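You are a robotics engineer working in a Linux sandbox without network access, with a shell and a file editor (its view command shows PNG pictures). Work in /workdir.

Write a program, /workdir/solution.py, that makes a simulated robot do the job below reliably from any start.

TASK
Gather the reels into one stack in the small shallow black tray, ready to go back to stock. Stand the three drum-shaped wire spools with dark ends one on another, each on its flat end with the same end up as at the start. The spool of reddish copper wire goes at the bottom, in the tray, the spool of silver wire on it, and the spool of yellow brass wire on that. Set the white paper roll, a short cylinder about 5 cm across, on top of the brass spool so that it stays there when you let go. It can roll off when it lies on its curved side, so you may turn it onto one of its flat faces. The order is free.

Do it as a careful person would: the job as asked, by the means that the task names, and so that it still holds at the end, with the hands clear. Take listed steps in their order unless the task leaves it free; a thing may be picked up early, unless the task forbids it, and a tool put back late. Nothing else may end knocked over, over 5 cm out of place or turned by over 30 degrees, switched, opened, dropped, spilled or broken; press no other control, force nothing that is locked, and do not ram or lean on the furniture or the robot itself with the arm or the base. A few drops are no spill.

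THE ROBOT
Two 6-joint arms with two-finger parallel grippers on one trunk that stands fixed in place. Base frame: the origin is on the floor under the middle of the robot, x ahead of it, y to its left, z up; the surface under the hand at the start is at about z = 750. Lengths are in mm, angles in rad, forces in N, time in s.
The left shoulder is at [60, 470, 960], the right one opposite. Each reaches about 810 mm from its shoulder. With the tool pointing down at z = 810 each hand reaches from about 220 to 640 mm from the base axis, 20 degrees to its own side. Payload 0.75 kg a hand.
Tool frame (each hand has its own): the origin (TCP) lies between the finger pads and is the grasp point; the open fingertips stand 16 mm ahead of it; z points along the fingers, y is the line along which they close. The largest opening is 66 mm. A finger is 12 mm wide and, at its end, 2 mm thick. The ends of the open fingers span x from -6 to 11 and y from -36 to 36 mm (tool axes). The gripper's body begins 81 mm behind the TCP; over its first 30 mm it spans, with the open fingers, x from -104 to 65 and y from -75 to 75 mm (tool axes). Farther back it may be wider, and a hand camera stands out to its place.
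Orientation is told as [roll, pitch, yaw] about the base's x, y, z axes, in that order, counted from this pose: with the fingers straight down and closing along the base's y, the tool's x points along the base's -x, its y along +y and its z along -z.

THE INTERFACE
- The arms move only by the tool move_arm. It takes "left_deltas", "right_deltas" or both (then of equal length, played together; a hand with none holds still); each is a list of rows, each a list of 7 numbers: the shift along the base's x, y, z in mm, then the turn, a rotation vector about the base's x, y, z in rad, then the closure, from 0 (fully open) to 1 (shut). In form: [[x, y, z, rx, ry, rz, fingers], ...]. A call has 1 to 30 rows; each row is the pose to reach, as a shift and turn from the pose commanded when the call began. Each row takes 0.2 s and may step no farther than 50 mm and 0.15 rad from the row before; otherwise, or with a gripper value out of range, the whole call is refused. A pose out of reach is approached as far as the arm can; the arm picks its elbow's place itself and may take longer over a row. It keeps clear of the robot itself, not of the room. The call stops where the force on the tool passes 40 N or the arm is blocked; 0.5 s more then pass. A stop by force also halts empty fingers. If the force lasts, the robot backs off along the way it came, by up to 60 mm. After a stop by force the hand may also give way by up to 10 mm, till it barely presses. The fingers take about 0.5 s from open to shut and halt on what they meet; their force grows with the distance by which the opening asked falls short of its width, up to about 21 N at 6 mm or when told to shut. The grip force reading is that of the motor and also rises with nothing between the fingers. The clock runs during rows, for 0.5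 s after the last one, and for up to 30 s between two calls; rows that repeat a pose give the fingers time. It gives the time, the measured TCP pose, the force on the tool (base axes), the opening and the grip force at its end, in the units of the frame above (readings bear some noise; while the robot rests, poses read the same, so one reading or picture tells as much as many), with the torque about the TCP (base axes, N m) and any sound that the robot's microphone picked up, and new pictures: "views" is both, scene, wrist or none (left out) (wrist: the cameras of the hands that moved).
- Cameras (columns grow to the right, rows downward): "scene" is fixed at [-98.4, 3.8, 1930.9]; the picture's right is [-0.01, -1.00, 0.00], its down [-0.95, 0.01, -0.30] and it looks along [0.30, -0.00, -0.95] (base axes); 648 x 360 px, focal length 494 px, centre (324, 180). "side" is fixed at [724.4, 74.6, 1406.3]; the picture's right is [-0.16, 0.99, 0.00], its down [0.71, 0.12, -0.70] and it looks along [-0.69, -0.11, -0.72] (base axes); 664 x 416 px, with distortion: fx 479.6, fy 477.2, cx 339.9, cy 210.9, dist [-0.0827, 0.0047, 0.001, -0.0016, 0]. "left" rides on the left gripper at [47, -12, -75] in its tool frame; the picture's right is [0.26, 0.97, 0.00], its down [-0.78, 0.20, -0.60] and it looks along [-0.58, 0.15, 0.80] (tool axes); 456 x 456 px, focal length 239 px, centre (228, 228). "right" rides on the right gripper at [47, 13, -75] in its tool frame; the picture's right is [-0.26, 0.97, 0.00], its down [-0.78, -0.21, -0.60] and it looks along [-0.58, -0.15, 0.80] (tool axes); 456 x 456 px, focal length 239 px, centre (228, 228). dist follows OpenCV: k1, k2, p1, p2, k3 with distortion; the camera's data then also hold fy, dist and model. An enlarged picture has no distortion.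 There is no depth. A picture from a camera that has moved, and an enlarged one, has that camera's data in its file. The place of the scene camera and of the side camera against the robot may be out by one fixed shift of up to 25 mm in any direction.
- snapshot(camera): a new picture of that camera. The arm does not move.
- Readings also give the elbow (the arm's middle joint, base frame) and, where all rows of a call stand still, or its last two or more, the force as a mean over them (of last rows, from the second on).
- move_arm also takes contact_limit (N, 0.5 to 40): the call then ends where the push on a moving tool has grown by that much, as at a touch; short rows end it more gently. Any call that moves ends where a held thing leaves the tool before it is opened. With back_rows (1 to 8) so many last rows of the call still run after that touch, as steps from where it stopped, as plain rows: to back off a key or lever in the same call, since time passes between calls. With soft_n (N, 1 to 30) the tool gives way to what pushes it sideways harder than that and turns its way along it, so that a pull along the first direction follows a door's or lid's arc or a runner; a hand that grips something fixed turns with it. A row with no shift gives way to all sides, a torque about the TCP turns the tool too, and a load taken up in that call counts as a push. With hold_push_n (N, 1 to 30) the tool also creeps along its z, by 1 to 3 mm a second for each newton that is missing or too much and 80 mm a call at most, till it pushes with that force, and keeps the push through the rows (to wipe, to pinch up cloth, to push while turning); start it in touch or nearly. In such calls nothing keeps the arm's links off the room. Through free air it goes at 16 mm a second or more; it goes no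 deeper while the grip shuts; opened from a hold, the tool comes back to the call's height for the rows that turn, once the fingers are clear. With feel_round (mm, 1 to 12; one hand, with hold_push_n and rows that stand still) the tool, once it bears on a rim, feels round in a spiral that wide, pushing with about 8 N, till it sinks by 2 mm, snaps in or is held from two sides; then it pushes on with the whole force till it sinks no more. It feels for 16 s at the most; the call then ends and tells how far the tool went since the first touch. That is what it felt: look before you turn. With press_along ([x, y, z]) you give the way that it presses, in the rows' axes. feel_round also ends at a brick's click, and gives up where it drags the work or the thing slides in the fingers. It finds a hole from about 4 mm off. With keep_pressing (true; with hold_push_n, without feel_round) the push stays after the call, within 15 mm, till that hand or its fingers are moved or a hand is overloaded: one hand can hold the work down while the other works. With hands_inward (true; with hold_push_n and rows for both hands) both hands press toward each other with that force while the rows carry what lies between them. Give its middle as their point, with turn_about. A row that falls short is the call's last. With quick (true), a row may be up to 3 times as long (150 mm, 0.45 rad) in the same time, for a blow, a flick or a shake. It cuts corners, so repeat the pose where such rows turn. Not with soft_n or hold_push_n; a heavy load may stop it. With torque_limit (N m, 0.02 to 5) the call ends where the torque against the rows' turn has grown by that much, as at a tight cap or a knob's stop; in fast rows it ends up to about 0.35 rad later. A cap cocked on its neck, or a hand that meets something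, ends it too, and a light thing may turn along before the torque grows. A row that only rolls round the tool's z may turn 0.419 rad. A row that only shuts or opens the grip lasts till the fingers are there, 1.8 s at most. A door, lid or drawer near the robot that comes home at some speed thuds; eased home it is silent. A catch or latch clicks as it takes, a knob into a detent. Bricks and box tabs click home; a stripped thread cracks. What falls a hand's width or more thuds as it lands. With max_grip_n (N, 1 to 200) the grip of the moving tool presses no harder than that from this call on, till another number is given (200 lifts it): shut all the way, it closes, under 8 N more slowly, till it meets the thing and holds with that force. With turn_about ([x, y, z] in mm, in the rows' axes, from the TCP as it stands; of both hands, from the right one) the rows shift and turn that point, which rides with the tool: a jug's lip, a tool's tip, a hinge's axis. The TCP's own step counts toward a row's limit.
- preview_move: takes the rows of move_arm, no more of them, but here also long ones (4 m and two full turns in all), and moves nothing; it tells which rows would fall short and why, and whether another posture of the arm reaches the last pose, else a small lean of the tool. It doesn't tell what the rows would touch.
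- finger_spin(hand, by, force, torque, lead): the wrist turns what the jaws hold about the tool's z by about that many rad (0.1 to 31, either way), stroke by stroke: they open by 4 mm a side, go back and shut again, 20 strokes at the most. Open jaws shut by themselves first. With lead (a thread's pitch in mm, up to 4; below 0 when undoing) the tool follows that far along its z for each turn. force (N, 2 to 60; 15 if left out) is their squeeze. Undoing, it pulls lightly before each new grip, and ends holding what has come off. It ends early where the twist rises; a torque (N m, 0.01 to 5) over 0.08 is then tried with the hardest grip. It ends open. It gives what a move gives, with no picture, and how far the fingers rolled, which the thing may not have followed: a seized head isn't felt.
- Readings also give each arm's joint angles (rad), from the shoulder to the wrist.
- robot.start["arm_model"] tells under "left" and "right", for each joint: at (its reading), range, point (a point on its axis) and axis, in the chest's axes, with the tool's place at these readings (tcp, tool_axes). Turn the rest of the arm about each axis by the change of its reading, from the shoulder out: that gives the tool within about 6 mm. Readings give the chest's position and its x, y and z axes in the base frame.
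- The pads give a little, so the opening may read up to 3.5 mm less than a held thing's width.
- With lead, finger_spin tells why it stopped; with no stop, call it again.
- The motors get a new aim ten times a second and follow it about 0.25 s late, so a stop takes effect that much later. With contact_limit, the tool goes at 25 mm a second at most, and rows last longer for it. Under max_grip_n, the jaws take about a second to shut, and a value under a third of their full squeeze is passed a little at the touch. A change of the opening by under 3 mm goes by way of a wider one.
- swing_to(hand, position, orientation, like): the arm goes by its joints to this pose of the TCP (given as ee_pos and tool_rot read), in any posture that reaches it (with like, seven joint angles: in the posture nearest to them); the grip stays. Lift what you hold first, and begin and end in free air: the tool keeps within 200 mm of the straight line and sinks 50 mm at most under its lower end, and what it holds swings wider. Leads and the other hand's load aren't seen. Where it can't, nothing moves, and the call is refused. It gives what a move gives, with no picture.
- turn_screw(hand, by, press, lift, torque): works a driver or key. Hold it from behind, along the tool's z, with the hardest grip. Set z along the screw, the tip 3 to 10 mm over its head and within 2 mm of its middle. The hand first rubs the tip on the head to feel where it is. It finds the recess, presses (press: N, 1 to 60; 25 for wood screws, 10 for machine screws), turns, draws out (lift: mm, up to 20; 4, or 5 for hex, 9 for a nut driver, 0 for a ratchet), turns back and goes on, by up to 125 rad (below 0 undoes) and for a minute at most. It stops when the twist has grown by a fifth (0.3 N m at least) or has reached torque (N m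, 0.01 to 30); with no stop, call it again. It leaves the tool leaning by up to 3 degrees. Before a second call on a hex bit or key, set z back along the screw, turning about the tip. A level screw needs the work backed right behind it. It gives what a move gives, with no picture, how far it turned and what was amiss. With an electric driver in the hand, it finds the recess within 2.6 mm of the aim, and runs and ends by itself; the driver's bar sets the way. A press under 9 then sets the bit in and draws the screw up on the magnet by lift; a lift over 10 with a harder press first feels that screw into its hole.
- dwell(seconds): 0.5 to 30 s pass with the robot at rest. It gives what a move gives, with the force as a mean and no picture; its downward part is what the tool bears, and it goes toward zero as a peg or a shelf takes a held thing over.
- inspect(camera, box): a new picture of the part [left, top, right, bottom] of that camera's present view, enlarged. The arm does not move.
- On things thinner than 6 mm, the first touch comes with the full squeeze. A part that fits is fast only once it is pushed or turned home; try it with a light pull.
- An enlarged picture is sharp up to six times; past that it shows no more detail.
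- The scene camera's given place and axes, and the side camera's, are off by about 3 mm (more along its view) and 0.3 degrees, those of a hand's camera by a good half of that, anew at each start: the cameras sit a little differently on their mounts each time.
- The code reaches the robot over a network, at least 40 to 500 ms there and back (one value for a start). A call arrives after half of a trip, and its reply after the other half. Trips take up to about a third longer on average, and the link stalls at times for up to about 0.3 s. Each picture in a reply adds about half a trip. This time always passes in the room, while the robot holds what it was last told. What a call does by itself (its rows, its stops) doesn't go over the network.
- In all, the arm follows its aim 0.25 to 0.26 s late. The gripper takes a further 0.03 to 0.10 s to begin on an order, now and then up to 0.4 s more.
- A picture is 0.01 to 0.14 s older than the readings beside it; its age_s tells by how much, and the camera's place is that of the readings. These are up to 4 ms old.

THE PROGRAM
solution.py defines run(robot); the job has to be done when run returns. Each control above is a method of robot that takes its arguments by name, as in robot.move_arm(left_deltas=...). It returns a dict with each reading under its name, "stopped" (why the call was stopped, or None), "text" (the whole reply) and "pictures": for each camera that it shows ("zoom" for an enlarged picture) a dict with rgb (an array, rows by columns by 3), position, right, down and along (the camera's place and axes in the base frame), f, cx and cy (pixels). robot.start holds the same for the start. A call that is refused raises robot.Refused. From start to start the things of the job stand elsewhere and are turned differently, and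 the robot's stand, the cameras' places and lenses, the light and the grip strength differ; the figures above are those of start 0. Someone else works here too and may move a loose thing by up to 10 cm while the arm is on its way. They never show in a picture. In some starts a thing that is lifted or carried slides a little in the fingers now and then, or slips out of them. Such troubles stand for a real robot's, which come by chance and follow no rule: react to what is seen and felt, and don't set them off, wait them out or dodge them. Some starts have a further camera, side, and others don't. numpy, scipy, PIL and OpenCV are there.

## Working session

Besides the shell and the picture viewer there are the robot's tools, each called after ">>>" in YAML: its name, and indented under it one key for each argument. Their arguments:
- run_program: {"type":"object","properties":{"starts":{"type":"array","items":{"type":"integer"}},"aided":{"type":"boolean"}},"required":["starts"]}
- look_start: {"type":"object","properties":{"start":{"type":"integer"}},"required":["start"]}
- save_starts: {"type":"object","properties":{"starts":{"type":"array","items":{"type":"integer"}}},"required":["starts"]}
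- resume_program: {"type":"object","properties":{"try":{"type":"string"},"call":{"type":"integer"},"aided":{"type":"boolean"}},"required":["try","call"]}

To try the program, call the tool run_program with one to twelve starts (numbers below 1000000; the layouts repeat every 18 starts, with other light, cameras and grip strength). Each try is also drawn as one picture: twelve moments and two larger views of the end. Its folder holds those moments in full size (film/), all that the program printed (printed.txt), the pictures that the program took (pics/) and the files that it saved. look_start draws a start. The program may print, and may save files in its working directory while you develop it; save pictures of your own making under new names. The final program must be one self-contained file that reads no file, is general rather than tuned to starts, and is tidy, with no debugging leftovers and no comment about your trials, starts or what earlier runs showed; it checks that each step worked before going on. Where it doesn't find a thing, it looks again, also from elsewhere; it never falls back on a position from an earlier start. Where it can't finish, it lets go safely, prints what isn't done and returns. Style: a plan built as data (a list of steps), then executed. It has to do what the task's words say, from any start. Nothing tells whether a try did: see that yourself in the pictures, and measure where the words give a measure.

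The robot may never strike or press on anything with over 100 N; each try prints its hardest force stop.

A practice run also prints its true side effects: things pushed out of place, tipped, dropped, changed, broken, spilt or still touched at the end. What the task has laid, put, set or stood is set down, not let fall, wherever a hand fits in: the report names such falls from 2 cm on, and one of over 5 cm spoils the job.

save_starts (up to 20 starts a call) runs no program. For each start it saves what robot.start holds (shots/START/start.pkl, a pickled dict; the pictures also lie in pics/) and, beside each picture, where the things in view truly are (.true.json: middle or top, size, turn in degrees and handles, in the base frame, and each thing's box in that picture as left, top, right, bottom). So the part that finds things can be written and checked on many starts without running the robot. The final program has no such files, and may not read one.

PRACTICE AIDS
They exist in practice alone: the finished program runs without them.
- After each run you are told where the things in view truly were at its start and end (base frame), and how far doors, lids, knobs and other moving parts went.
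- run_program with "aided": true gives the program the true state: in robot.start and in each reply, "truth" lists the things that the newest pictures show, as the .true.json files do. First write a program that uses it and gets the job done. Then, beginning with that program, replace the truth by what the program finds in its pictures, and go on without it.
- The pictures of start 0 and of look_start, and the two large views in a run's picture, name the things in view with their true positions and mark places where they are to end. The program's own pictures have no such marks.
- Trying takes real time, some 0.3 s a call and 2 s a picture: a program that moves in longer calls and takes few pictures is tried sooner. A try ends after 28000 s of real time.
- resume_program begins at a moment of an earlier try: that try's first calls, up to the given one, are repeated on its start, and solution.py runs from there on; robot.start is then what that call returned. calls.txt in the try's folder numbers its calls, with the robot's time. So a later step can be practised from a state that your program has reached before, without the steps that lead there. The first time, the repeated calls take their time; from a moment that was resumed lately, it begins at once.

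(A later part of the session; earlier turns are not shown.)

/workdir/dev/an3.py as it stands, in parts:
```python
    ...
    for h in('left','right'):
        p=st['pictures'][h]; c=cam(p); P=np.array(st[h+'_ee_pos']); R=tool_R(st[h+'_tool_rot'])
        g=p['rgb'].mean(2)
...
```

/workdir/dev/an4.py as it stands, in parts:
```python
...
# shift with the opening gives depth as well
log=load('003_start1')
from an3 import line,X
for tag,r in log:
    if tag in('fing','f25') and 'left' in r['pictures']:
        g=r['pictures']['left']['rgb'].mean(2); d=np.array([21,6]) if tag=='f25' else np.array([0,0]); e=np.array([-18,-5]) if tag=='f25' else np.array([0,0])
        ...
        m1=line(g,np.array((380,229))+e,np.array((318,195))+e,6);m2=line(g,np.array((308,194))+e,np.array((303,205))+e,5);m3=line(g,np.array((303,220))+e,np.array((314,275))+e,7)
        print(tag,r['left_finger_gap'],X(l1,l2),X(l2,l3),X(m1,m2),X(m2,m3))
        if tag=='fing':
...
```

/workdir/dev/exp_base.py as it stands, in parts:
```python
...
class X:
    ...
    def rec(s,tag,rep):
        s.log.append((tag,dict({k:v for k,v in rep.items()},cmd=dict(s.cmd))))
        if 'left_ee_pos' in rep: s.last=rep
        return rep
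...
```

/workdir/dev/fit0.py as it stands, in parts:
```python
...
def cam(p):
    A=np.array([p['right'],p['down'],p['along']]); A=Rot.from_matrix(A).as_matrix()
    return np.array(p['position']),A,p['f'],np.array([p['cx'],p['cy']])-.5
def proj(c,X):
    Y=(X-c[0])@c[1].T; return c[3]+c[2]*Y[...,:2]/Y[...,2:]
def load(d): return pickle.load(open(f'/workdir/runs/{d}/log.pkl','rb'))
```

```bash
mkdir -p /workdir/src; cd /workdir/src; cat > 10_geometry.py <<'E'
import math
from dataclasses import dataclass, field

import cv2
import numpy as np
from scipy import ndimage
from scipy.spatial.transform import Rotation

# Lengths are in mm, angles in rad, forces in N.
TABLE_Z = 750.0
SPOOL_R, SPOOL_H, FLANGE_H, WIRE_R, HUB_R = 29.85, 26.0, 3.0, 25.0, 7.95
ROLL_R, ROLL_L = 25.0, 40.0
TRAY_L, TRAY_W, TRAY_H, TRAY_FLOOR, TRAY_CORNER = 150.0, 80.0, 16.0, 4.0, 28.0
UP = np.array([0.0, 0.0, 1.0])


# ---------------------------------------------------------------- geometry

def unit(v):
    return v / np.linalg.norm(v, axis=-1, keepdims=True)


def turn(vector):
    return Rotation.from_rotvec(vector).as_matrix()


def turn_vector(matrix):
    return Rotation.from_matrix(matrix).as_rotvec()


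def turn_onto(a, b):
    """The smallest turn that takes the direction a to the direction b."""
    axis = np.cross(a, b)
    size = np.linalg.norm(axis)
    return turn(axis * math.atan2(size, a @ b) / size) if size > 1e-9 else np.eye(3)


def angle_between(a, b):
    return math.atan2(np.linalg.norm(np.cross(a, b)), a @ b)


def wrap(angle, period=2 * math.pi):
    return (angle + period / 2) % period - period / 2


def heading(yaw):
    return np.array([math.cos(yaw), math.sin(yaw), 0.0])


def yaw_of(v):
    return math.atan2(v[1], v[0])


class Pose:
    """A frame: its origin p and its axes, the columns of R."""

    def __init__(self, p=(0, 0, 0), R=np.eye(3)):
        self.p, self.R = np.array(p, float), np.array(R, float)

    def __mul__(self, other):
        return Pose(self.p + self.R @ other.p, self.R @ other.R)

    def inverse(self):
        return Pose(-self.R.T @ self.p, self.R.T)

    def apply(self, points):
        return points @ self.R.T + self.p

    def shifted(self, shift):
        return Pose(self.p + shift, self.R)

    def nudged(self, step):
        """Shifted by step[:3] and turned about its own origin by step[3:]."""
        return Pose(self.p + step[:3], turn(step[3:]) @ self.R)

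    def step_to(self, other):
        return np.r_[other.p - self.p, turn_vector(other.R @ self.R.T)]


FINGERS_DOWN = np.diag([-1.0, 1.0, -1.0])


def tool_axes(yaw, tilt):
    """Tool axes with a level closing line; the fingers lean from straight down toward yaw by tilt."""
    return turn(UP * yaw) @ turn([0.0, -tilt, 0.0]) @ FINGERS_DOWN


# ------------------------------------------------------------------ shapes
# A shape gives, for an eye in its own frame, points on its visible edges, their tangents and their weights.

def ring(radius, z, count, weight):
    a = np.arange(count) * 2 * math.pi / count
    c, s, o = np.cos(a), np.sin(a), np.zeros(count)
    return np.c_[radius * c, radius * s, o + z], np.c_[-s, c, o], o + weight


def joined(parts):
    return tuple(np.concatenate(column) for column in zip(*parts))


def behind_cylinder(points, eye, radius, bottom, top):
    """Which points a cylinder round the z axis hides from the eye."""
    ray = eye - points
    a = (ray[:, :2] ** 2).sum(1) + 1e-9
    b = (ray[:, :2] * points[:, :2]).sum(1)
    root = np.sqrt(np.maximum(b * b - a * ((points[:, :2] ** 2).sum(1) - (radius - 0.1) ** 2), 0))
    rise = np.where(np.abs(ray[:, 2]) < 1e-6, 1e-6, ray[:, 2])
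    t0, t1 = (bottom + 0.1 - points[:, 2]) / rise, (top - 0.1 - points[:, 2]) / rise
    enter = np.maximum.reduce([(-b - root) / a, np.minimum(t0, t1), np.zeros(len(a))])
    leave = np.minimum.reduce([(-b + root) / a, np.maximum(t0, t1), np.ones(len(a))])
    return leave > enter


class Shape:
    cylinders = ()

    def hides(self, points, eye):
        hidden = np.zeros(len(points), bool)
        for cylinder in self.cylinders:
            hidden |= behind_cylinder(points, eye, *cylinder)
        return hidden

    def edges(self, eye):
        points, tangents, weights = self.all_edges(eye)
        seen = ~self.hides(points, eye)
        return points[seen], tangents[seen], weights[seen]


class Spool(Shape):
    """Its origin is in its middle and z points through the top end."""
    radius, height = SPOOL_R, SPOOL_H
    top = SPOOL_H / 2
    cylinders = ((SPOOL_R, top - FLANGE_H, top), (WIRE_R, -top, top), (SPOOL_R, -top, FLANGE_H - top))

    def all_edges(self, eye):
        side = 1 if eye[2] > 0 else -1
        return joined([ring(SPOOL_R, side * self.top, 96, 1.0), ring(SPOOL_R, -side * self.top, 72, 1.0),
                       ring(HUB_R, self.top, 24, 0.6)])


class Roll(Shape):
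    """Its origin is in its middle and z is its axis."""
    radius, height = ROLL_R, ROLL_L
    cylinders = ((ROLL_R, -ROLL_L / 2, ROLL_L / 2),)

    def all_edges(self, eye):
        parts = [ring(ROLL_R, side * ROLL_L / 2, 80, 1.0) for side in (-1, 1)]
        z = np.linspace(-0.46, 0.46, 22) * ROLL_L
        spread = math.acos(min(1.0, ROLL_R / max(np.linalg.norm(eye[:2]), 1e-6)))
        for side in (-1, 1):
            line = ROLL_R * heading(yaw_of(eye) + side * spread) + np.outer(z, UP)
            parts.append((line, np.tile(UP, (len(z), 1)), np.ones(len(z))))
        return joined(parts)


class Tray(Shape):
    """Its origin is in the middle of its underside and x runs along it."""
    radius, height = TRAY_L / 2, TRAY_H

    def __init__(self):
        corner = np.array([TRAY_L / 2 - TRAY_CORNER, TRAY_W / 2 - TRAY_CORNER, 0.0])
        core, outward = [], []
        for k, signs in enumerate([(1, 1, 0), (-1, 1, 0), (-1, -1, 0), (1, -1, 0)]):
            here, following = corner * signs, corner * (-signs[1], signs[0], 0)
            for a in np.linspace(0, math.pi / 2, 12):
                core.append(here)
                outward.append(heading(k * math.pi / 2 + a))
            for t in np.linspace(0, 1, int(np.linalg.norm(following - here) / 4))[1:-1]:
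                core.append(here + t * (following - here))
                outward.append(outward[-1])
        self.outward = np.array(outward)
        self.outline = np.array(core) + TRAY_CORNER * self.outward

    def all_edges(self, eye):
        facing = ((eye - self.outline) * self.outward).sum(1) > 0
        tangents = np.cross(UP, self.outward)
        return joined([(self.outline + TRAY_H * UP, tangents, np.where(facing, 0.3, 1.0)),
                       (self.outline[facing], tangents[facing], np.full(facing.sum(), 0.3))])


SPOOL, ROLL, TRAY = Spool(), Roll(), Tray()
E
cat > 20_vision.py <<'E'


# ------------------------------------------------------------------ vision

class View:
    """A picture and its camera. mask marks the pixels that may show the thing sought."""

    def __init__(self, picture, camera=None):
        axes = np.array([picture["right"], picture["down"], picture["along"]]).T
        self.camera = camera or Pose(picture["position"], Rotation.from_matrix(axes).as_matrix())
        self.focal = picture["f"]
        self.centre = np.array([picture["cx"], picture["cy"]]) - 0.5
        self.rgb = np.asarray(picture["rgb"], np.float32)
        self.mask = np.zeros(self.rgb.shape[:2], np.uint8)
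        self.mask[3:-3, 3:-3] = 1
        r, g, b = np.moveaxis(self.rgb, 2, 0)
        self.grey = cv2.GaussianBlur((r + g + b) / 3, (0, 0), 0.7)
        self.yellow = cv2.GaussianBlur((r + g) / 2 - b, (0, 0), 1.2)
        self._directions = None

    def project(self, points):
        local = (points - self.camera.p) @ self.camera.R
        return self.centre + self.focal * local[..., :2] / np.maximum(local[..., 2:], 1.0)

    def shows(self, pixels):
        return self.sample(self.mask, pixels, 0) > 0

    @staticmethod
    def sample(image, pixels, order=1):
        return ndimage.map_coordinates(image, [pixels[..., 1], pixels[..., 0]], order=order, mode="nearest")

    def cover(self, points, margin):
        """Mask out a convex body, given by its corners."""
        hull = cv2.convexHull(np.clip(self.project(points), -2e4, 2e4).round().astype(np.int32))
        cv2.fillConvexPoly(self.mask, hull, 0)
        cv2.polylines(self.mask, [hull], True, 0, 2 * margin + 1)

    def outline(self, shape, pose, others=()):
        """The shape's edge points that this view shows: own coordinates, pixels, pixel normals, weights."""
        points, tangents, weights = shape.edges(pose.inverse().apply(self.camera.p))
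        placed = pose.apply(points)
        pixels = self.project(placed)
        along = unit(self.project(pose.apply(points + 0.1 * tangents)) - pixels + 1e-9)
        seen = self.shows(pixels)
        for other, other_pose in others:
            into = other_pose.inverse()
            seen &= ~other.hides(into.apply(placed), into.apply(self.camera.p))
        return points[seen], pixels[seen], np.c_[-along[:, 1], along[:, 0]][seen], weights[seen]

    def edges_across(self, pixels, normals, reach, count=4):
        """The strongest edges along each normal: their offsets, and strengths from 0 to 1."""
        offsets = np.arange(-reach - 1, reach + 1.01, 0.5)
        sideways = np.c_[normals[:, 1], -normals[:, 0]]
        grid = (pixels[:, None, None] + offsets[:, None, None] * normals[:, None, None]
                + np.array([-1.5, 0.0, 1.5])[:, None] * sideways[:, None, None])
        slope = np.hypot(np.gradient(self.sample(self.grey, grid).mean(2), 0.5, axis=1),
                         2 * np.gradient(self.sample(self.yellow, grid).mean(2), 0.5, axis=1))
        before, here, after = slope[:, :-2], slope[:, 1:-1], slope[:, 2:]
        peak = (here > before) & (here >= after) & self.shows(grid[:, 1:-1, 1])
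        place = offsets[1:-1] + 0.25 * (after - before) / np.maximum(2 * here - before - after, 1e-6)
        strength = np.where(peak, here ** 2 / (here ** 2 + 3.0 ** 2), 0.0)
        best = np.argsort(-np.where(peak, here, 0), axis=1)[:, :count]
        return np.take_along_axis(place, best, 1), np.take_along_axis(strength, best, 1)

    def directions(self, blur):
        """Each pixel's edge strength times the cosine and the sine of twice its direction."""
        if self._directions is None:
            xx = yy = xy = 0
            for image in (self.grey, 2 * self.yellow):
                gy, gx = np.gradient(image)
                xx, yy, xy = xx + gx * gx, yy + gy * gy, xy + gx * gy
            self._directions = np.dstack([xx - yy, 2 * xy]) / (xx + yy + 4.0 ** 2)[..., None]
        return cv2.GaussianBlur(self._directions * self.mask[..., None], (0, 0), blur)


@dataclass
class Fit:
    pose: Pose
    support: float      # share of the visible outline that lies on edges of the picture
    seen: float         # share of the outline that is in view
    information: np.ndarray

    @property
    def score(self):
        return self.support * min(1.0, self.seen / 0.5)


def spread(shift, tilt, spin, height=None):
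    """The information matrix of a pose that is known to these standard deviations."""
    return np.diag(1.0 / np.array([shift, shift, height or shift, tilt, tilt, spin]) ** 2)


def fit_shape(view, shape, start, information, expected=None, others=(), reach=6.0):
    """Move the shape from start till its outline lies on the picture's edges, held near expected by information."""
    expected, pose = expected or start, start
    for reach_now, widths in ((reach, (reach / 2, reach / 2, reach / 3, reach / 3)), (3.0, (1.5, 1.0, 1.0, 0.7))):
        points, pixels, normals, weights = view.outline(shape, pose, others)
        if len(points) < 12:
            return Fit(start, 0.0, 0.0, information)
        offsets, strengths = view.edges_across(pixels, normals, reach_now)

        def across(candidate):
            return ((view.project(candidate.apply(points)) - pixels) * normals).sum(1)

        for width in widths:
            now = across(pose)
            misses = offsets - now[:, None]
            pulls = strengths / (1 + (misses / width) ** 2) ** 2
            rows = np.arange(len(points)), pulls.argmax(1)
            miss, pull = misses[rows], pulls[rows] * weights
            slopes = np.array([(across(pose.nudged(step)) - now) / step.sum()
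                               for step in np.diag([0.1, 0.1, 0.1, 0.002, 0.002, 0.002])]).T
            trust = pull / max(width, 1.0) ** 2
            total = (slopes.T * trust) @ slopes + information
            pose = pose.nudged(np.linalg.solve(total, slopes.T @ (trust * miss) + information @ pose.step_to(expected)))
    agreement = (strengths * np.exp(-0.5 * ((offsets - across(pose)[:, None]) / 0.9) ** 2)).max(1)
    whole = shape.edges(pose.inverse().apply(view.camera.p))[2].sum()
    return Fit(pose, float(agreement @ weights / weights.sum()), float(weights.sum() / whole), total)


def search_shape(view, shape, poses, radius, count, others=()):
    """The likeliest places of the shape within radius of any of poses, in their level plane."""
    pixel = np.linalg.norm(poses[0].p - view.camera.p) / view.focal
    blur = max(1.0, 1.3 / pixel)
    field_, pitch = view.directions(blur), 1.3 * blur * pixel
    line = np.arange(-radius, radius + pitch, pitch)
    tile = max(8, int(0.2 * pixel * view.focal / pitch))
    scores = np.zeros((len(poses), len(line), len(line)), np.float32)
    for k, pose in enumerate(poses):
        for i in range(0, len(line), tile):
            for j in range(0, len(line), tile):
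                shifts = np.dstack(np.meshgrid(line[i:i + tile], line[j:j + tile], [0.0], indexing="ij"))
                scores[k, i:i + tile, j:j + tile] = outline_scores(view, field_, shape, pose, shifts, others)
    best = scores.max(0) * (np.hypot(*np.meshgrid(line, line)) <= radius + pitch)
    peaks = np.argwhere((best == ndimage.maximum_filter(best, int(12 / pitch) | 1)) & (best > 0.1))
    peaks = sorted(peaks, key=lambda ij: -best[tuple(ij)])[:count]
    return [poses[scores[:, i, j].argmax()].shifted([line[i], line[j], 0.0]) for i, j in peaks]


def outline_scores(view, field_, shape, pose, shifts, others):
    """How well the outline matches the edge directions at each of some nearby shifts."""
    middle = shifts.mean((0, 1))
    centred = pose.shifted(middle)
    if (centred.p - view.camera.p) @ view.camera.R[:, 2] < 40:
        return 0.0
    points, tangents, weights = (a[::2] for a in shape.edges(centred.inverse().apply(view.camera.p)))
    along = unit(view.project(centred.apply(points + 0.1 * tangents)) - view.project(centred.apply(points)) + 1e-9)
    pattern = np.c_[along[:, 1] ** 2 - along[:, 0] ** 2, -2 * along[:, 0] * along[:, 1]] * weights[:, None]
    pixels = view.project(pose.apply(points) + shifts[:, :, None]).round().astype(int)
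    u, v = np.clip(pixels[..., 0], 0, field_.shape[1] - 1), np.clip(pixels[..., 1], 0, field_.shape[0] - 1)
    shown = view.mask[v, u]
    match = ((field_[v, u] * pattern).sum(3) * shown).sum(2)
    return match / np.maximum(shown @ weights, 0.6 * weights.sum())


class Fingertips(Shape):
    """The edges of the two fingers that stand out against the bench, in the tool frame."""
    TIP_FRONT, TIP_BACK = np.array([9.0, 0.15, 16.3]), np.array([-1.0, 0.0, 15.9])
    RIDGE, INNER = np.array([0.19, 0.37, -0.91]), np.array([-0.31, 0.0, -0.95])

    def __init__(self, gap):
        self.half = np.array([0.0, gap / 2, 0.0])

    def all_edges(self, eye):
        parts = []
        for start, way, length, count in ((self.TIP_FRONT, self.RIDGE, 30, 24), (self.TIP_BACK, self.INNER, 30, 24),
                                          (self.TIP_FRONT, unit(self.TIP_BACK - self.TIP_FRONT), 8.5, 8)):
            line = self.half + start + np.outer(np.linspace(1.5, length, count), way)
            for mirror in ([1, 1, 1], [1, -1, 1]):
                parts.append((line * mirror, np.tile(way * mirror, (count, 1)), np.ones(count)))
        return joined(parts)

    def bodies(self):
        """The corners of each finger."""
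        flip = np.array([-1, 1, 1])
        corners = np.array([self.TIP_FRONT, self.TIP_BACK, self.TIP_FRONT + 85 * self.RIDGE,
                            self.TIP_FRONT + 80 * self.INNER * flip, self.TIP_BACK + 85 * self.INNER,
                            self.TIP_BACK + 85 * self.RIDGE * flip]) + self.half
        return corners, corners * [1, -1, 1]
E
cd ../dev; cat > lib.py <<'E'
import glob, pickle, sys, json, time
_src=''.join(open(f).read() for f in sorted(glob.glob('/workdir/src/[0-9]*.py')))
exec(compile(_src,'/workdir/dev/_all.py','exec')); open('/workdir/dev/_all.py','w').write(_src)
np.set_printoptions(suppress=True,linewidth=200,precision=1)
def load(d): return pickle.load(open(f'/workdir/runs/{d}/log.pkl','rb'))
def rpose(r,h): return Pose(r[h+'_ee_pos'],Rotation.from_euler('xyz',r[h+'_tool_rot']).as_matrix()@FINGERS_DOWN)
def truth(things,name):
    for x in things:
        if x['name']==name and 'centre' in x:
            c=np.array(x['centre']); y=math.radians(x['yaw'])
            if 'spool' in name: return SPOOL,Pose(c)
            if 'tray' in name: return TRAY,Pose([c[0],c[1],750],turn(UP*y))
            return ROLL,Pose(c,turn(UP*y)@turn([0,math.pi/2,0]))
def draw(view,items,scale=1,crop=None,gamma=.7,label=''):
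    im=(np.clip(view.rgb/255,0,1)**gamma*255).astype(np.uint8)
    im[view.mask==0]=im[view.mask==0]*.7+np.array([0,0,60])
    o=np.zeros(2)
    if crop is not None:
        c,half,size=crop; scale=size/(2*half); o=np.array(c)-half
        im=cv2.warpAffine(im,np.array([[scale,0,-o[0]*scale],[0,scale,-o[1]*scale]]),(size,size),flags=cv2.INTER_CUBIC)
    elif scale!=1: im=cv2.warpAffine(im,np.array([[scale,0,0],[0,scale,0.]]),(int(im.shape[1]*scale),int(im.shape[0]*scale)),flags=cv2.INTER_CUBIC)
    im=np.ascontiguousarray(im)
    for it in items:
        shape,pose,col=it[:3]
        for u in view.outline(shape,pose,it[3] if len(it)>3 else ())[1]:
            u=((u-o)*scale).round().astype(int); cv2.rectangle(im,tuple(map(int,u)),tuple(map(int,u+(0,1))),col,-1)
    cv2.putText(im,label,(3,12),0,.42,(255,60,0),1,cv2.LINE_AA)
    return im
def sheet(ims,cols,name='a'):
    h=max(i.shape[0] for i in ims); w=max(i.shape[1] for i in ims); rows=(len(ims)+cols-1)//cols
    m=np.zeros((rows*h,cols*w,3),np.uint8)
    for k,i in enumerate(ims): m[(k//cols)*h:(k//cols)*h+i.shape[0],(k%cols)*w:(k%cols)*w+i.shape[1]]=i
    cv2.imwrite(f'/workdir/view/{name}.png',m[...,::-1])
E
cat > an6.py <<'E'
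from lib import *
ims=[]
for run in ('003_start1','003_start5'):
    log=load(run); st=log[0][1]; T=st['truth']; mount={}
    for h in('left','right'):
        r=[r for t,r in log if t=='fing' and h in r['pictures']][0]
        m=rpose(st,h).inverse()*View(st['pictures'][h]).camera
        for r in (st,r):
            v=View(r['pictures'][h],m); F=Fingertips(r[h+'_finger_gap'])
            f=fit_shape(v,F,Pose(),spread(3,.003,.003),reach=12); print(h,'fingers',f.pose.p,round(f.support,2))
        mount[h]=f.pose.inverse()*m
    h='left'
    for tag,r in log:
        if 'left_ee_pos' in r: last=r
        if '/' not in tag or not r['pictures']: continue
        key=list(r['pictures'])[0]
        if key!='zoom': h=key
        tool=rpose(last,h); v=View(r['pictures'][key],tool*mount[h])
        for b in Fingertips(66).bodies(): v.cover(tool.apply(b),int(3*v.focal/239))
        shape,P=truth(T,tag.split('/')[0])
        t0=time.time()
        c=search_shape(v,shape,[P.shifted([0,0,dz]) for dz in(-8,0,8)],35,3)
        fs=[fit_shape(v,shape,p,spread(30,.06,.06,12),P,reach=7*(v.focal/239)**.5) for p in c]
        fs=[fit_shape(v,shape,f.pose,spread(30,.06,.06,12),P) for f in fs]
        f=max(fs,key=lambda f:f.score)
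        R=f.pose.R if shape is not SPOOL else turn_onto(UP,f.pose.R[:,2])
        if shape is ROLL: R=turn_onto(P.R[:,2],f.pose.R[:,2])@P.R
        true=P*Pose(f.pose.p,R).inverse()*tool; e=tool.step_to(true)
        print(f'{tag.replace(" wire spool",""):16s}',h[0],'sup %.2f seen %.2f'%(f.support,f.seen),'obj off',f.pose.p-P.p,'tcp err',e[:3],'rot(tool axes)',np.degrees(tool.R.T@e[3:]),'%.1fs'%(time.time()-t0))
        if run=='003_start1' and (key=='zoom' or 'low' in tag): ims.append(draw(v,[(shape,f.pose,(0,255,0))],crop=(v.project(f.pose.p),1.35*shape.radius*v.focal/np.linalg.norm(f.pose.p-v.camera.p)*(1.15 if shape is not TRAY else 1),340),label=tag))
sheet(ims,4)
E
python3 an6.py
```

```text
left fingers [ 1.5 -0.  -2.3] 0.64
left fingers [ 2.1 -0.8 -4. ] 0.67
right fingers [-0.9  0.6 -0.9] 0.61
right fingers [-0.8  0.7 -1.3] 0.68
brass/obl        l sup 0.90 seen 1.00 obj off [-1.9  5.9 -7. ] tcp err [ 4.  -4.1  7. ] rot(tool axes) [ 1.1 -0.   0. ] 0.1s
brass/zoom       l sup 0.63 seen 1.00 obj off [-0.2  4.4 -4.3] tcp err [ 5.4 -6.8  8.9] rot(tool axes) [ 1.   2.1 -0. ] 0.1s
brass/high       l sup 0.89 seen 1.00 obj off [ 2.8  2.9 -2.1] tcp err [-2.3 -3.2  2.2] rot(tool axes) [ 0.1  0.2 -0. ] 0.1s
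brass/low        l sup 0.89 seen 1.00 obj off [ 1.2  4.8 -5.2] tcp err [-2.  -3.   5.3] rot(tool axes) [ 0.4 -1.3  0. ] 0.1s
brass/tilt       l sup 0.89 seen 1.00 obj off [ 1.5  3.4 -2.1] tcp err [-0.5 -2.8  2.2] rot(tool axes) [ 0.9  0.1 -0.3] 0.1s
brass/yaw        l sup 0.90 seen 1.00 obj off [ 0.6  5.2 -1.7] tcp err [-1.8 -3.4  1.7] rot(tool axes) [ 1.  -1.1  0. ] 0.1s
copper/obl       l sup 0.86 seen 1.00 obj off [-3.6  1.2 -8.6] tcp err [ 5.5 -3.4 10.8] rot(tool axes) [ 0.4  1.  -0. ] 0.1s
copper/zoom      l sup 0.82 seen 1.00 obj off [ 0.8  5.7 -4.6] tcp err [ 0.  -2.6  2.2] rot(tool axes) [ 0.7 -1.1  0. ] 0.1s
copper/high      l sup 0.86 seen 1.00 obj off [ 4.5  2.  -2.9] tcp err [-1.7 -1.2  3. ] rot(tool axes) [1.3 0.1 0. ] 0.1s
copper/low       l sup 0.86 seen 1.00 obj off [ 3.1  5.9 -6.5] tcp err [-1.1 -5.1  6.6] rot(tool axes) [ 1.5 -0.1 -0. ] 0.1s
copper/tilt      l sup 0.80 seen 1.01 obj off [ 2.4  4.1 -3.3] tcp err [-0.5 -5.6  3.3] rot(tool axes) [ 1.1  1.7 -0.4] 0.1s
copper/yaw       l sup 0.84 seen 1.00 obj off [ 2.1  6.2 -2.1] tcp err [-0.5 -4.7  2.2] rot(tool axes) [ 1.3  0.6 -0. ] 0.1s
black tray/obl   l sup 0.79 seen 1.00 obj off [ 5.4  8.7 -6.6] tcp err [-8.8 -8.9  4.9] rot(tool axes) [-0.4 -0.7 -0.8] 0.1s
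black tray/zoom  l sup 0.68 seen 1.00 obj off [ 1.6  1.9 -9.7] tcp err [-3.5 -3.9 10. ] rot(tool axes) [ 0.4  0.1 -1.6] 0.1s
black tray/high  l sup 0.83 seen 0.72 obj off [ 5.5 -0.2 -8.6] tcp err [-10.1  -1.3   8.2] rot(tool axes) [-2.  -0.6  0.2] 0.1s
black tray/low   l sup 0.73 seen 0.70 obj off [ 0.9  5.  -8.3] tcp err [-0.5 -3.3  8.4] rot(tool axes) [ 0.8 -0.8 -0.2] 0.1s
silver/obl       r sup 0.88 seen 1.00 obj off [-9.2 13.9 -6.1] tcp err [ 15.3 -14.2   8.2] rot(tool axes) [-2.2  1.1  0. ] 0.1s
silver/zoom      r sup 0.88 seen 1.00 obj off [-6.7  7.8 -1.5] tcp err [12.  -9.6  2.1] rot(tool axes) [-2.3  0.5 -0. ] 0.1s
silver/high      r sup 0.89 seen 1.00 obj off [ 5.8  4.3 -3.5] tcp err [ 0.8 -1.6  3.9] rot(tool axes) [-1.9  2.5  0. ] 0.1s
silver/low       r sup 0.91 seen 1.00 obj off [ 2.1  2.4 -6.6] tcp err [ 0.3 -3.7  6.5] rot(tool axes) [-2.   0.1  0. ] 0.1s
silver/tilt      r sup 0.88 seen 1.00 obj off [-0.2  4.8 -2. ] tcp err [ 5.7 -3.   2.1] rot(tool axes) [-3.   3.6  1. ] 0.1s
silver/yaw       r sup 0.89 seen 1.00 obj off [ 1.6  2.3 -2.8] tcp err [ 3.3 -2.9  2.9] rot(tool axes) [-1.5  3.1  0. ] 0.1s
tag roll/obl     r sup 0.84 seen 1.00 obj off [-0.2 -0.9  0.1] tcp err [-0.3  5.1  1.3] rot(tool axes) [-2.9  0.4  4.8] 0.1s
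tag roll/zoom    r sup 0.48 seen 1.00 obj off [-6.8  1.   7.2] tcp err [ 8.1 -0.6 -5.9] rot(tool axes) [-3.6  0.6  3.7] 0.1s
tag roll/high    r sup 0.84 seen 0.99 obj off [ 9.7 -0.7 -2.1] tcp err [-5.9 -3.2  2.3] rot(tool axes) [-3.   0.5  5.9] 0.1s
tag roll/low     r sup 0.84 seen 0.99 obj off [ 3.1 -1.3 -5. ] tcp err [-1. -1.  5.] rot(tool axes) [-2.1  0.3  6.4] 0.1s
tag roll/tilt    r sup 0.41 seen 1.00 obj off [10.   4.6 -8.2] tcp err [-9.6 -4.7  8.2] rot(tool axes) [0.4 0.1 3.4] 0.1s
tag roll/yaw     r sup 0.83 seen 1.00 obj off [ 2.8 -1.2 -1.4] tcp err [-1.1 -0.3  1.5] rot(tool axes) [-1.5  0.9  5.7] 0.1s
black tray/obl   r sup 0.55 seen 1.00 obj off [-10.3  13.7  -9.1] tcp err [11.4 -9.5 12.9] rot(tool axes) [-0.3  1.6  1.1] 0.1s
black tray/zoom  r sup 0.47 seen 1.00 obj off [-7.3  9.1 -4.3] tcp err [  5.1 -12.2   0.6] rot(tool axes) [-1.7 -1.4  1.7] 0.1s
black tray/high  r sup 0.56 seen 0.94 obj off [ 8.6  3.3 -8.7] tcp err [-13.3  -2.1   8.3] rot(tool axes) [ 1.8 -0.9  1. ] 0.1s
black tray/low   r sup 0.56 seen 0.88 obj off [ 4.9  1.8 -8.9] tcp err [-7.  -2.8  8.7] rot(tool axes) [ 0.6 -1.4  1.7] 0.1s
black tray/tilt  r sup 0.66 seen 0.79 obj off [ 1.2  5.  -2. ] tcp err [-5.6 -6.8  1.3] rot(tool axes) [ 2.5 -3.5  2.8] 0.1s
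black tray/yaw   r sup 0.79 seen 0.81 obj off [ 4.3  1.7 -7.9] tcp err [-4.3 -9.4  7.2] rot(tool axes) [-4.8 -1.2  2.6] 0.1s
left fingers [ 1.6  0.3 -2. ] 0.27
left fingers [ 1.7  0.6 -2.8] 0.27
right fingers [ 0.2 -0.  -2.4] 0.66
right fingers [ 0.4  0.2 -3. ] 0.68
brass/obl        l sup 0.88 seen 1.00 obj off [ 8.  -3.5 -0.8] tcp err [-2.6 -1.9  8.5] rot(tool axes) [ 0.3  3.3 -0. ] 0.1s
brass/zoom       l sup 0.85 seen 1.00 obj off [ 7.8 -2.5  2.4] tcp err [-4.8 -0.9  2.3] rot(tool axes) [ 0.  2. -0.] 0.1s
brass/high       l sup 0.87 seen 1.00 obj off [-0.7 -9.  -2.1] tcp err [4.1 3.9 2.5] rot(tool axes) [-0.3  2.8 -0.1] 0.1s
brass/low        l sup 0.86 seen 1.00 obj off [-2.3 -7.7 -2.1] tcp err [4.9 3.8 2.2] rot(tool axes) [-0.4  3.4 -0.1] 0.1s
brass/tilt       l sup 0.84 seen 1.00 obj off [-2.5 -8.6 -0.1] tcp err [3.  5.8 0.6] rot(tool axes) [-1.1  2.1  0.3] 0.1s
brass/yaw        l sup 0.87 seen 1.00 obj off [-2.1 -8.8 -2.1] tcp err [2.7 6.3 2.4] rot(tool axes) [-1.5  0.9  0. ] 0.1s
copper/obl       l sup 0.87 seen 1.00 obj off [ 7.9 -6.8 -0.2] tcp err [-0.6 -3.  12.8] rot(tool axes) [ 0.6  5.3 -0.1] 0.1s
copper/zoom      l sup 0.85 seen 1.00 obj off [ 7.8 -3.9  3.1] tcp err [-5.8  0.1  1.6] rot(tool axes) [-0.1  2.  -0. ] 0.1s
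copper/high      l sup 0.83 seen 1.00 obj off [-2.6 -9.8 -0.4] tcp err [6.6 4.1 0.8] rot(tool axes) [ 0.3  3.2 -0.1] 0.1s
copper/low       l sup 0.84 seen 1.01 obj off [-3.5 -8.5 -1.2] tcp err [6.  4.1 1.4] rot(tool axes) [ 0.   3.9 -0.1] 0.1s
copper/tilt      l sup 0.85 seen 0.99 obj off [-3.8 -9.3  1. ] tcp err [ 3.3  6.3 -0.4] rot(tool axes) [-1.8  2.3  0.5] 0.1s
copper/yaw       l sup 0.86 seen 1.00 obj off [-3.9 -9.6 -0.8] tcp err [5.5 6.4 1.1] rot(tool axes) [-1.8  1.8 -0. ] 0.1s
black tray/obl   l sup 0.89 seen 1.00 obj off [10.6 -8.7 -3.1] tcp err [-3.3 10.4  5.7] rot(tool axes) [-1.8  1.2  4.6] 0.1s
black tray/zoom  l sup 0.67 seen 1.00 obj off [10.3 -7.9 -2.1] tcp err [-3.4  7.2  6.5] rot(tool axes) [-1.5  1.9  3.7] 0.1s
black tray/high  l sup 0.89 seen 0.96 obj off [  5.4 -15.4  -1.6] tcp err [-2.8 14.8  2.7] rot(tool axes) [-0.8  0.7  5.1] 0.1s
black tray/low   l sup 0.83 seen 0.87 obj off [ 3.2 -8.2 -3.1] tcp err [0.6 8.6 5.2] rot(tool axes) [-1.2  1.6  4.6] 0.1s
silver/obl       r sup 0.89 seen 1.00 obj off [  4.  -11.9  -9.7] tcp err [-3.7  5.9  6. ] rot(tool axes) [-1.6 -1.8 -0. ] 0.1s
silver/zoom      r sup 0.85 seen 1.00 obj off [  4.  -14.6  -5.5] tcp err [-4.8  7.4  0.4] rot(tool axes) [-1.6 -2.5 -0. ] 0.1s
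silver/high      r sup 0.88 seen 1.00 obj off [  3.9 -13.9  -0.3] tcp err [-2.1  8.7  0.8] rot(tool axes) [-2.2 -1.4 -0. ] 0.1s
silver/low       r sup 0.88 seen 1.00 obj off [  3.7 -10.5  -0.9] tcp err [-4.7  6.5  1.4] rot(tool axes) [-1.3 -3.  -0. ] 0.1s
silver/tilt      r sup 0.88 seen 1.00 obj off [ 1.6 -7.8 -4.3] tcp err [-0.7  6.   4.4] rot(tool axes) [-1.3 -0.7  0.4] 0.1s
silver/yaw       r sup 0.88 seen 1.00 obj off [  3.8 -10.7  -1. ] tcp err [-5.1  6.6  1.2] rot(tool axes) [-2.7 -1.8  0. ] 0.1s
tag roll/obl     r sup 0.86 seen 1.00 obj off [ -3.4 -10.   -7.3] tcp err [4.2 7.9 7.3] rot(tool axes) [-1.6 -0.1  0.6] 0.1s
tag roll/zoom    r sup 0.89 seen 1.00 obj off [-4.3 -7.9 -6.9] tcp err [5.2 5.5 6.9] rot(tool axes) [-1.7 -0.1  0.6] 0.1s
tag roll/high    r sup 0.78 seen 1.00 obj off [-2.2 -9.3 -1.5] tcp err [3.8 5.2 1.7] rot(tool axes) [-2.1 -0.1  0. ] 0.1s
tag roll/low     r sup 0.81 seen 1.00 obj off [-1.6 -6.4 -1.4] tcp err [2.4 4.4 1.5] rot(tool axes) [-1.7 -0.1  0.2] 0.1s
tag roll/tilt    r sup 0.82 seen 1.00 obj off [-1.7 -3.3 -4.1] tcp err [2.1 2.3 4.2] rot(tool axes) [-0.6 -0.1  1.1] 0.1s
tag roll/yaw     r sup 0.74 seen 1.00 obj off [-1.6 -6.6 -0.7] tcp err [2.4 4.6 0.9] rot(tool axes) [-1.5  0.3  0.3] 0.1s
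black tray/obl   r sup 0.79 seen 1.00 obj off [ -1.4 -12.3  -9.6] tcp err [8.3 4.7 9.7] rot(tool axes) [-4.3  0.1  0.6] 0.1s
black tray/zoom  r sup 0.50 seen 1.00 obj off [ -0.4 -14.3  -9. ] tcp err [ 3.2 11.3  9.3] rot(tool axes) [-1.7  0.1  0.1] 0.1s
black tray/high  r sup 0.71 seen 0.98 obj off [  3.5 -12.5  -9. ] tcp err [-7.3 11.7  8.8] rot(tool axes) [ 0.8 -1.4 -0.4] 0.1s
black tray/low   r sup 0.70 seen 0.91 obj off [  3.6 -10.6  -7.4] tcp err [-4.8  9.   7.5] rot(tool axes) [-0.3 -1.3 -0.3] 0.1s
black tray/tilt  r sup 0.69 seen 0.81 obj off [-0.1 -7.1 -6.6] tcp err [1.  4.7 6.7] rot(tool axes) [-1.5 -0.8  1.5] 0.1s
black tray/yaw   r sup 0.76 seen 0.79 obj off [  3.2 -12.   -5.3] tcp err [-8.8 12.7  4.5] rot(tool axes) [ 1.2 -3.7  1.1] 0.1s
```

View /workdir/view/a.png

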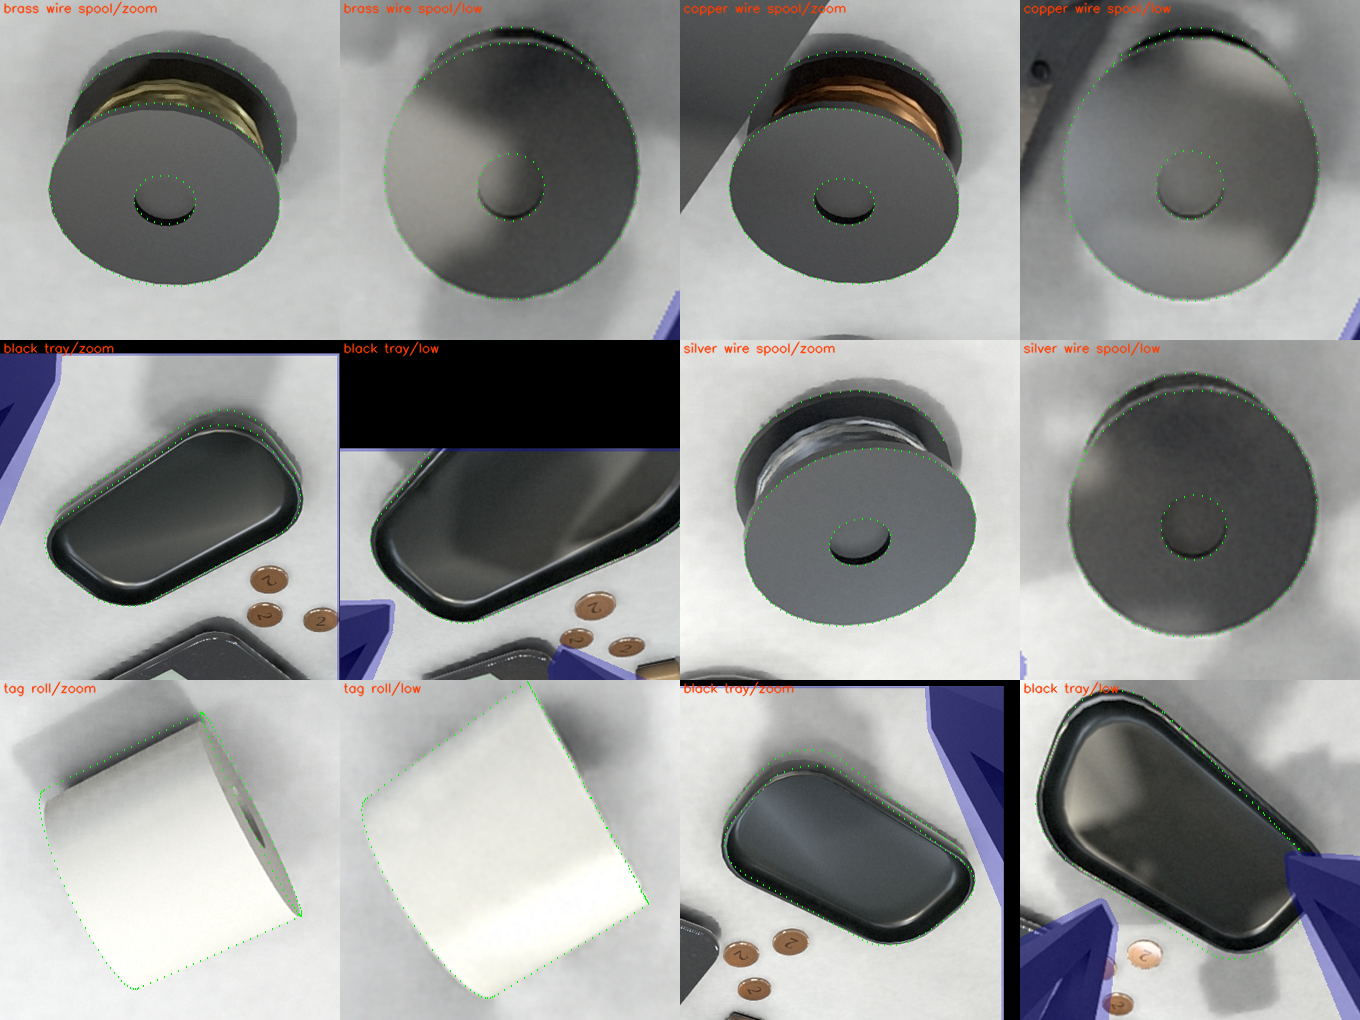

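```bash
cd /workdir/dev; cat > an7.py <<'E'
from lib import *
ims=[]
for f,box in (('003_start1/pics/026_zoom.png',(60,50,420,350)),('003_start1/pics/066_zoom.png',(70,60,430,360)),('003_start1/pics/043_zoom.png',(140,90,420,323)),('002_start0/pics/065_zoom.png',(150,190,410,407))):
    try: im=cv2.imread('../runs/'+f)[box[1]:box[3],box[0]:box[2],::-1]
    except Exception as e: print(f,e); continue
    im=cv2.resize(im,(660,550),interpolation=cv2.INTER_CUBIC); ims.append(((im/255.)**.55*255).astype(np.uint8))
sheet(ims,2)
E
python3 an7.py
```

```text
(no output)
```

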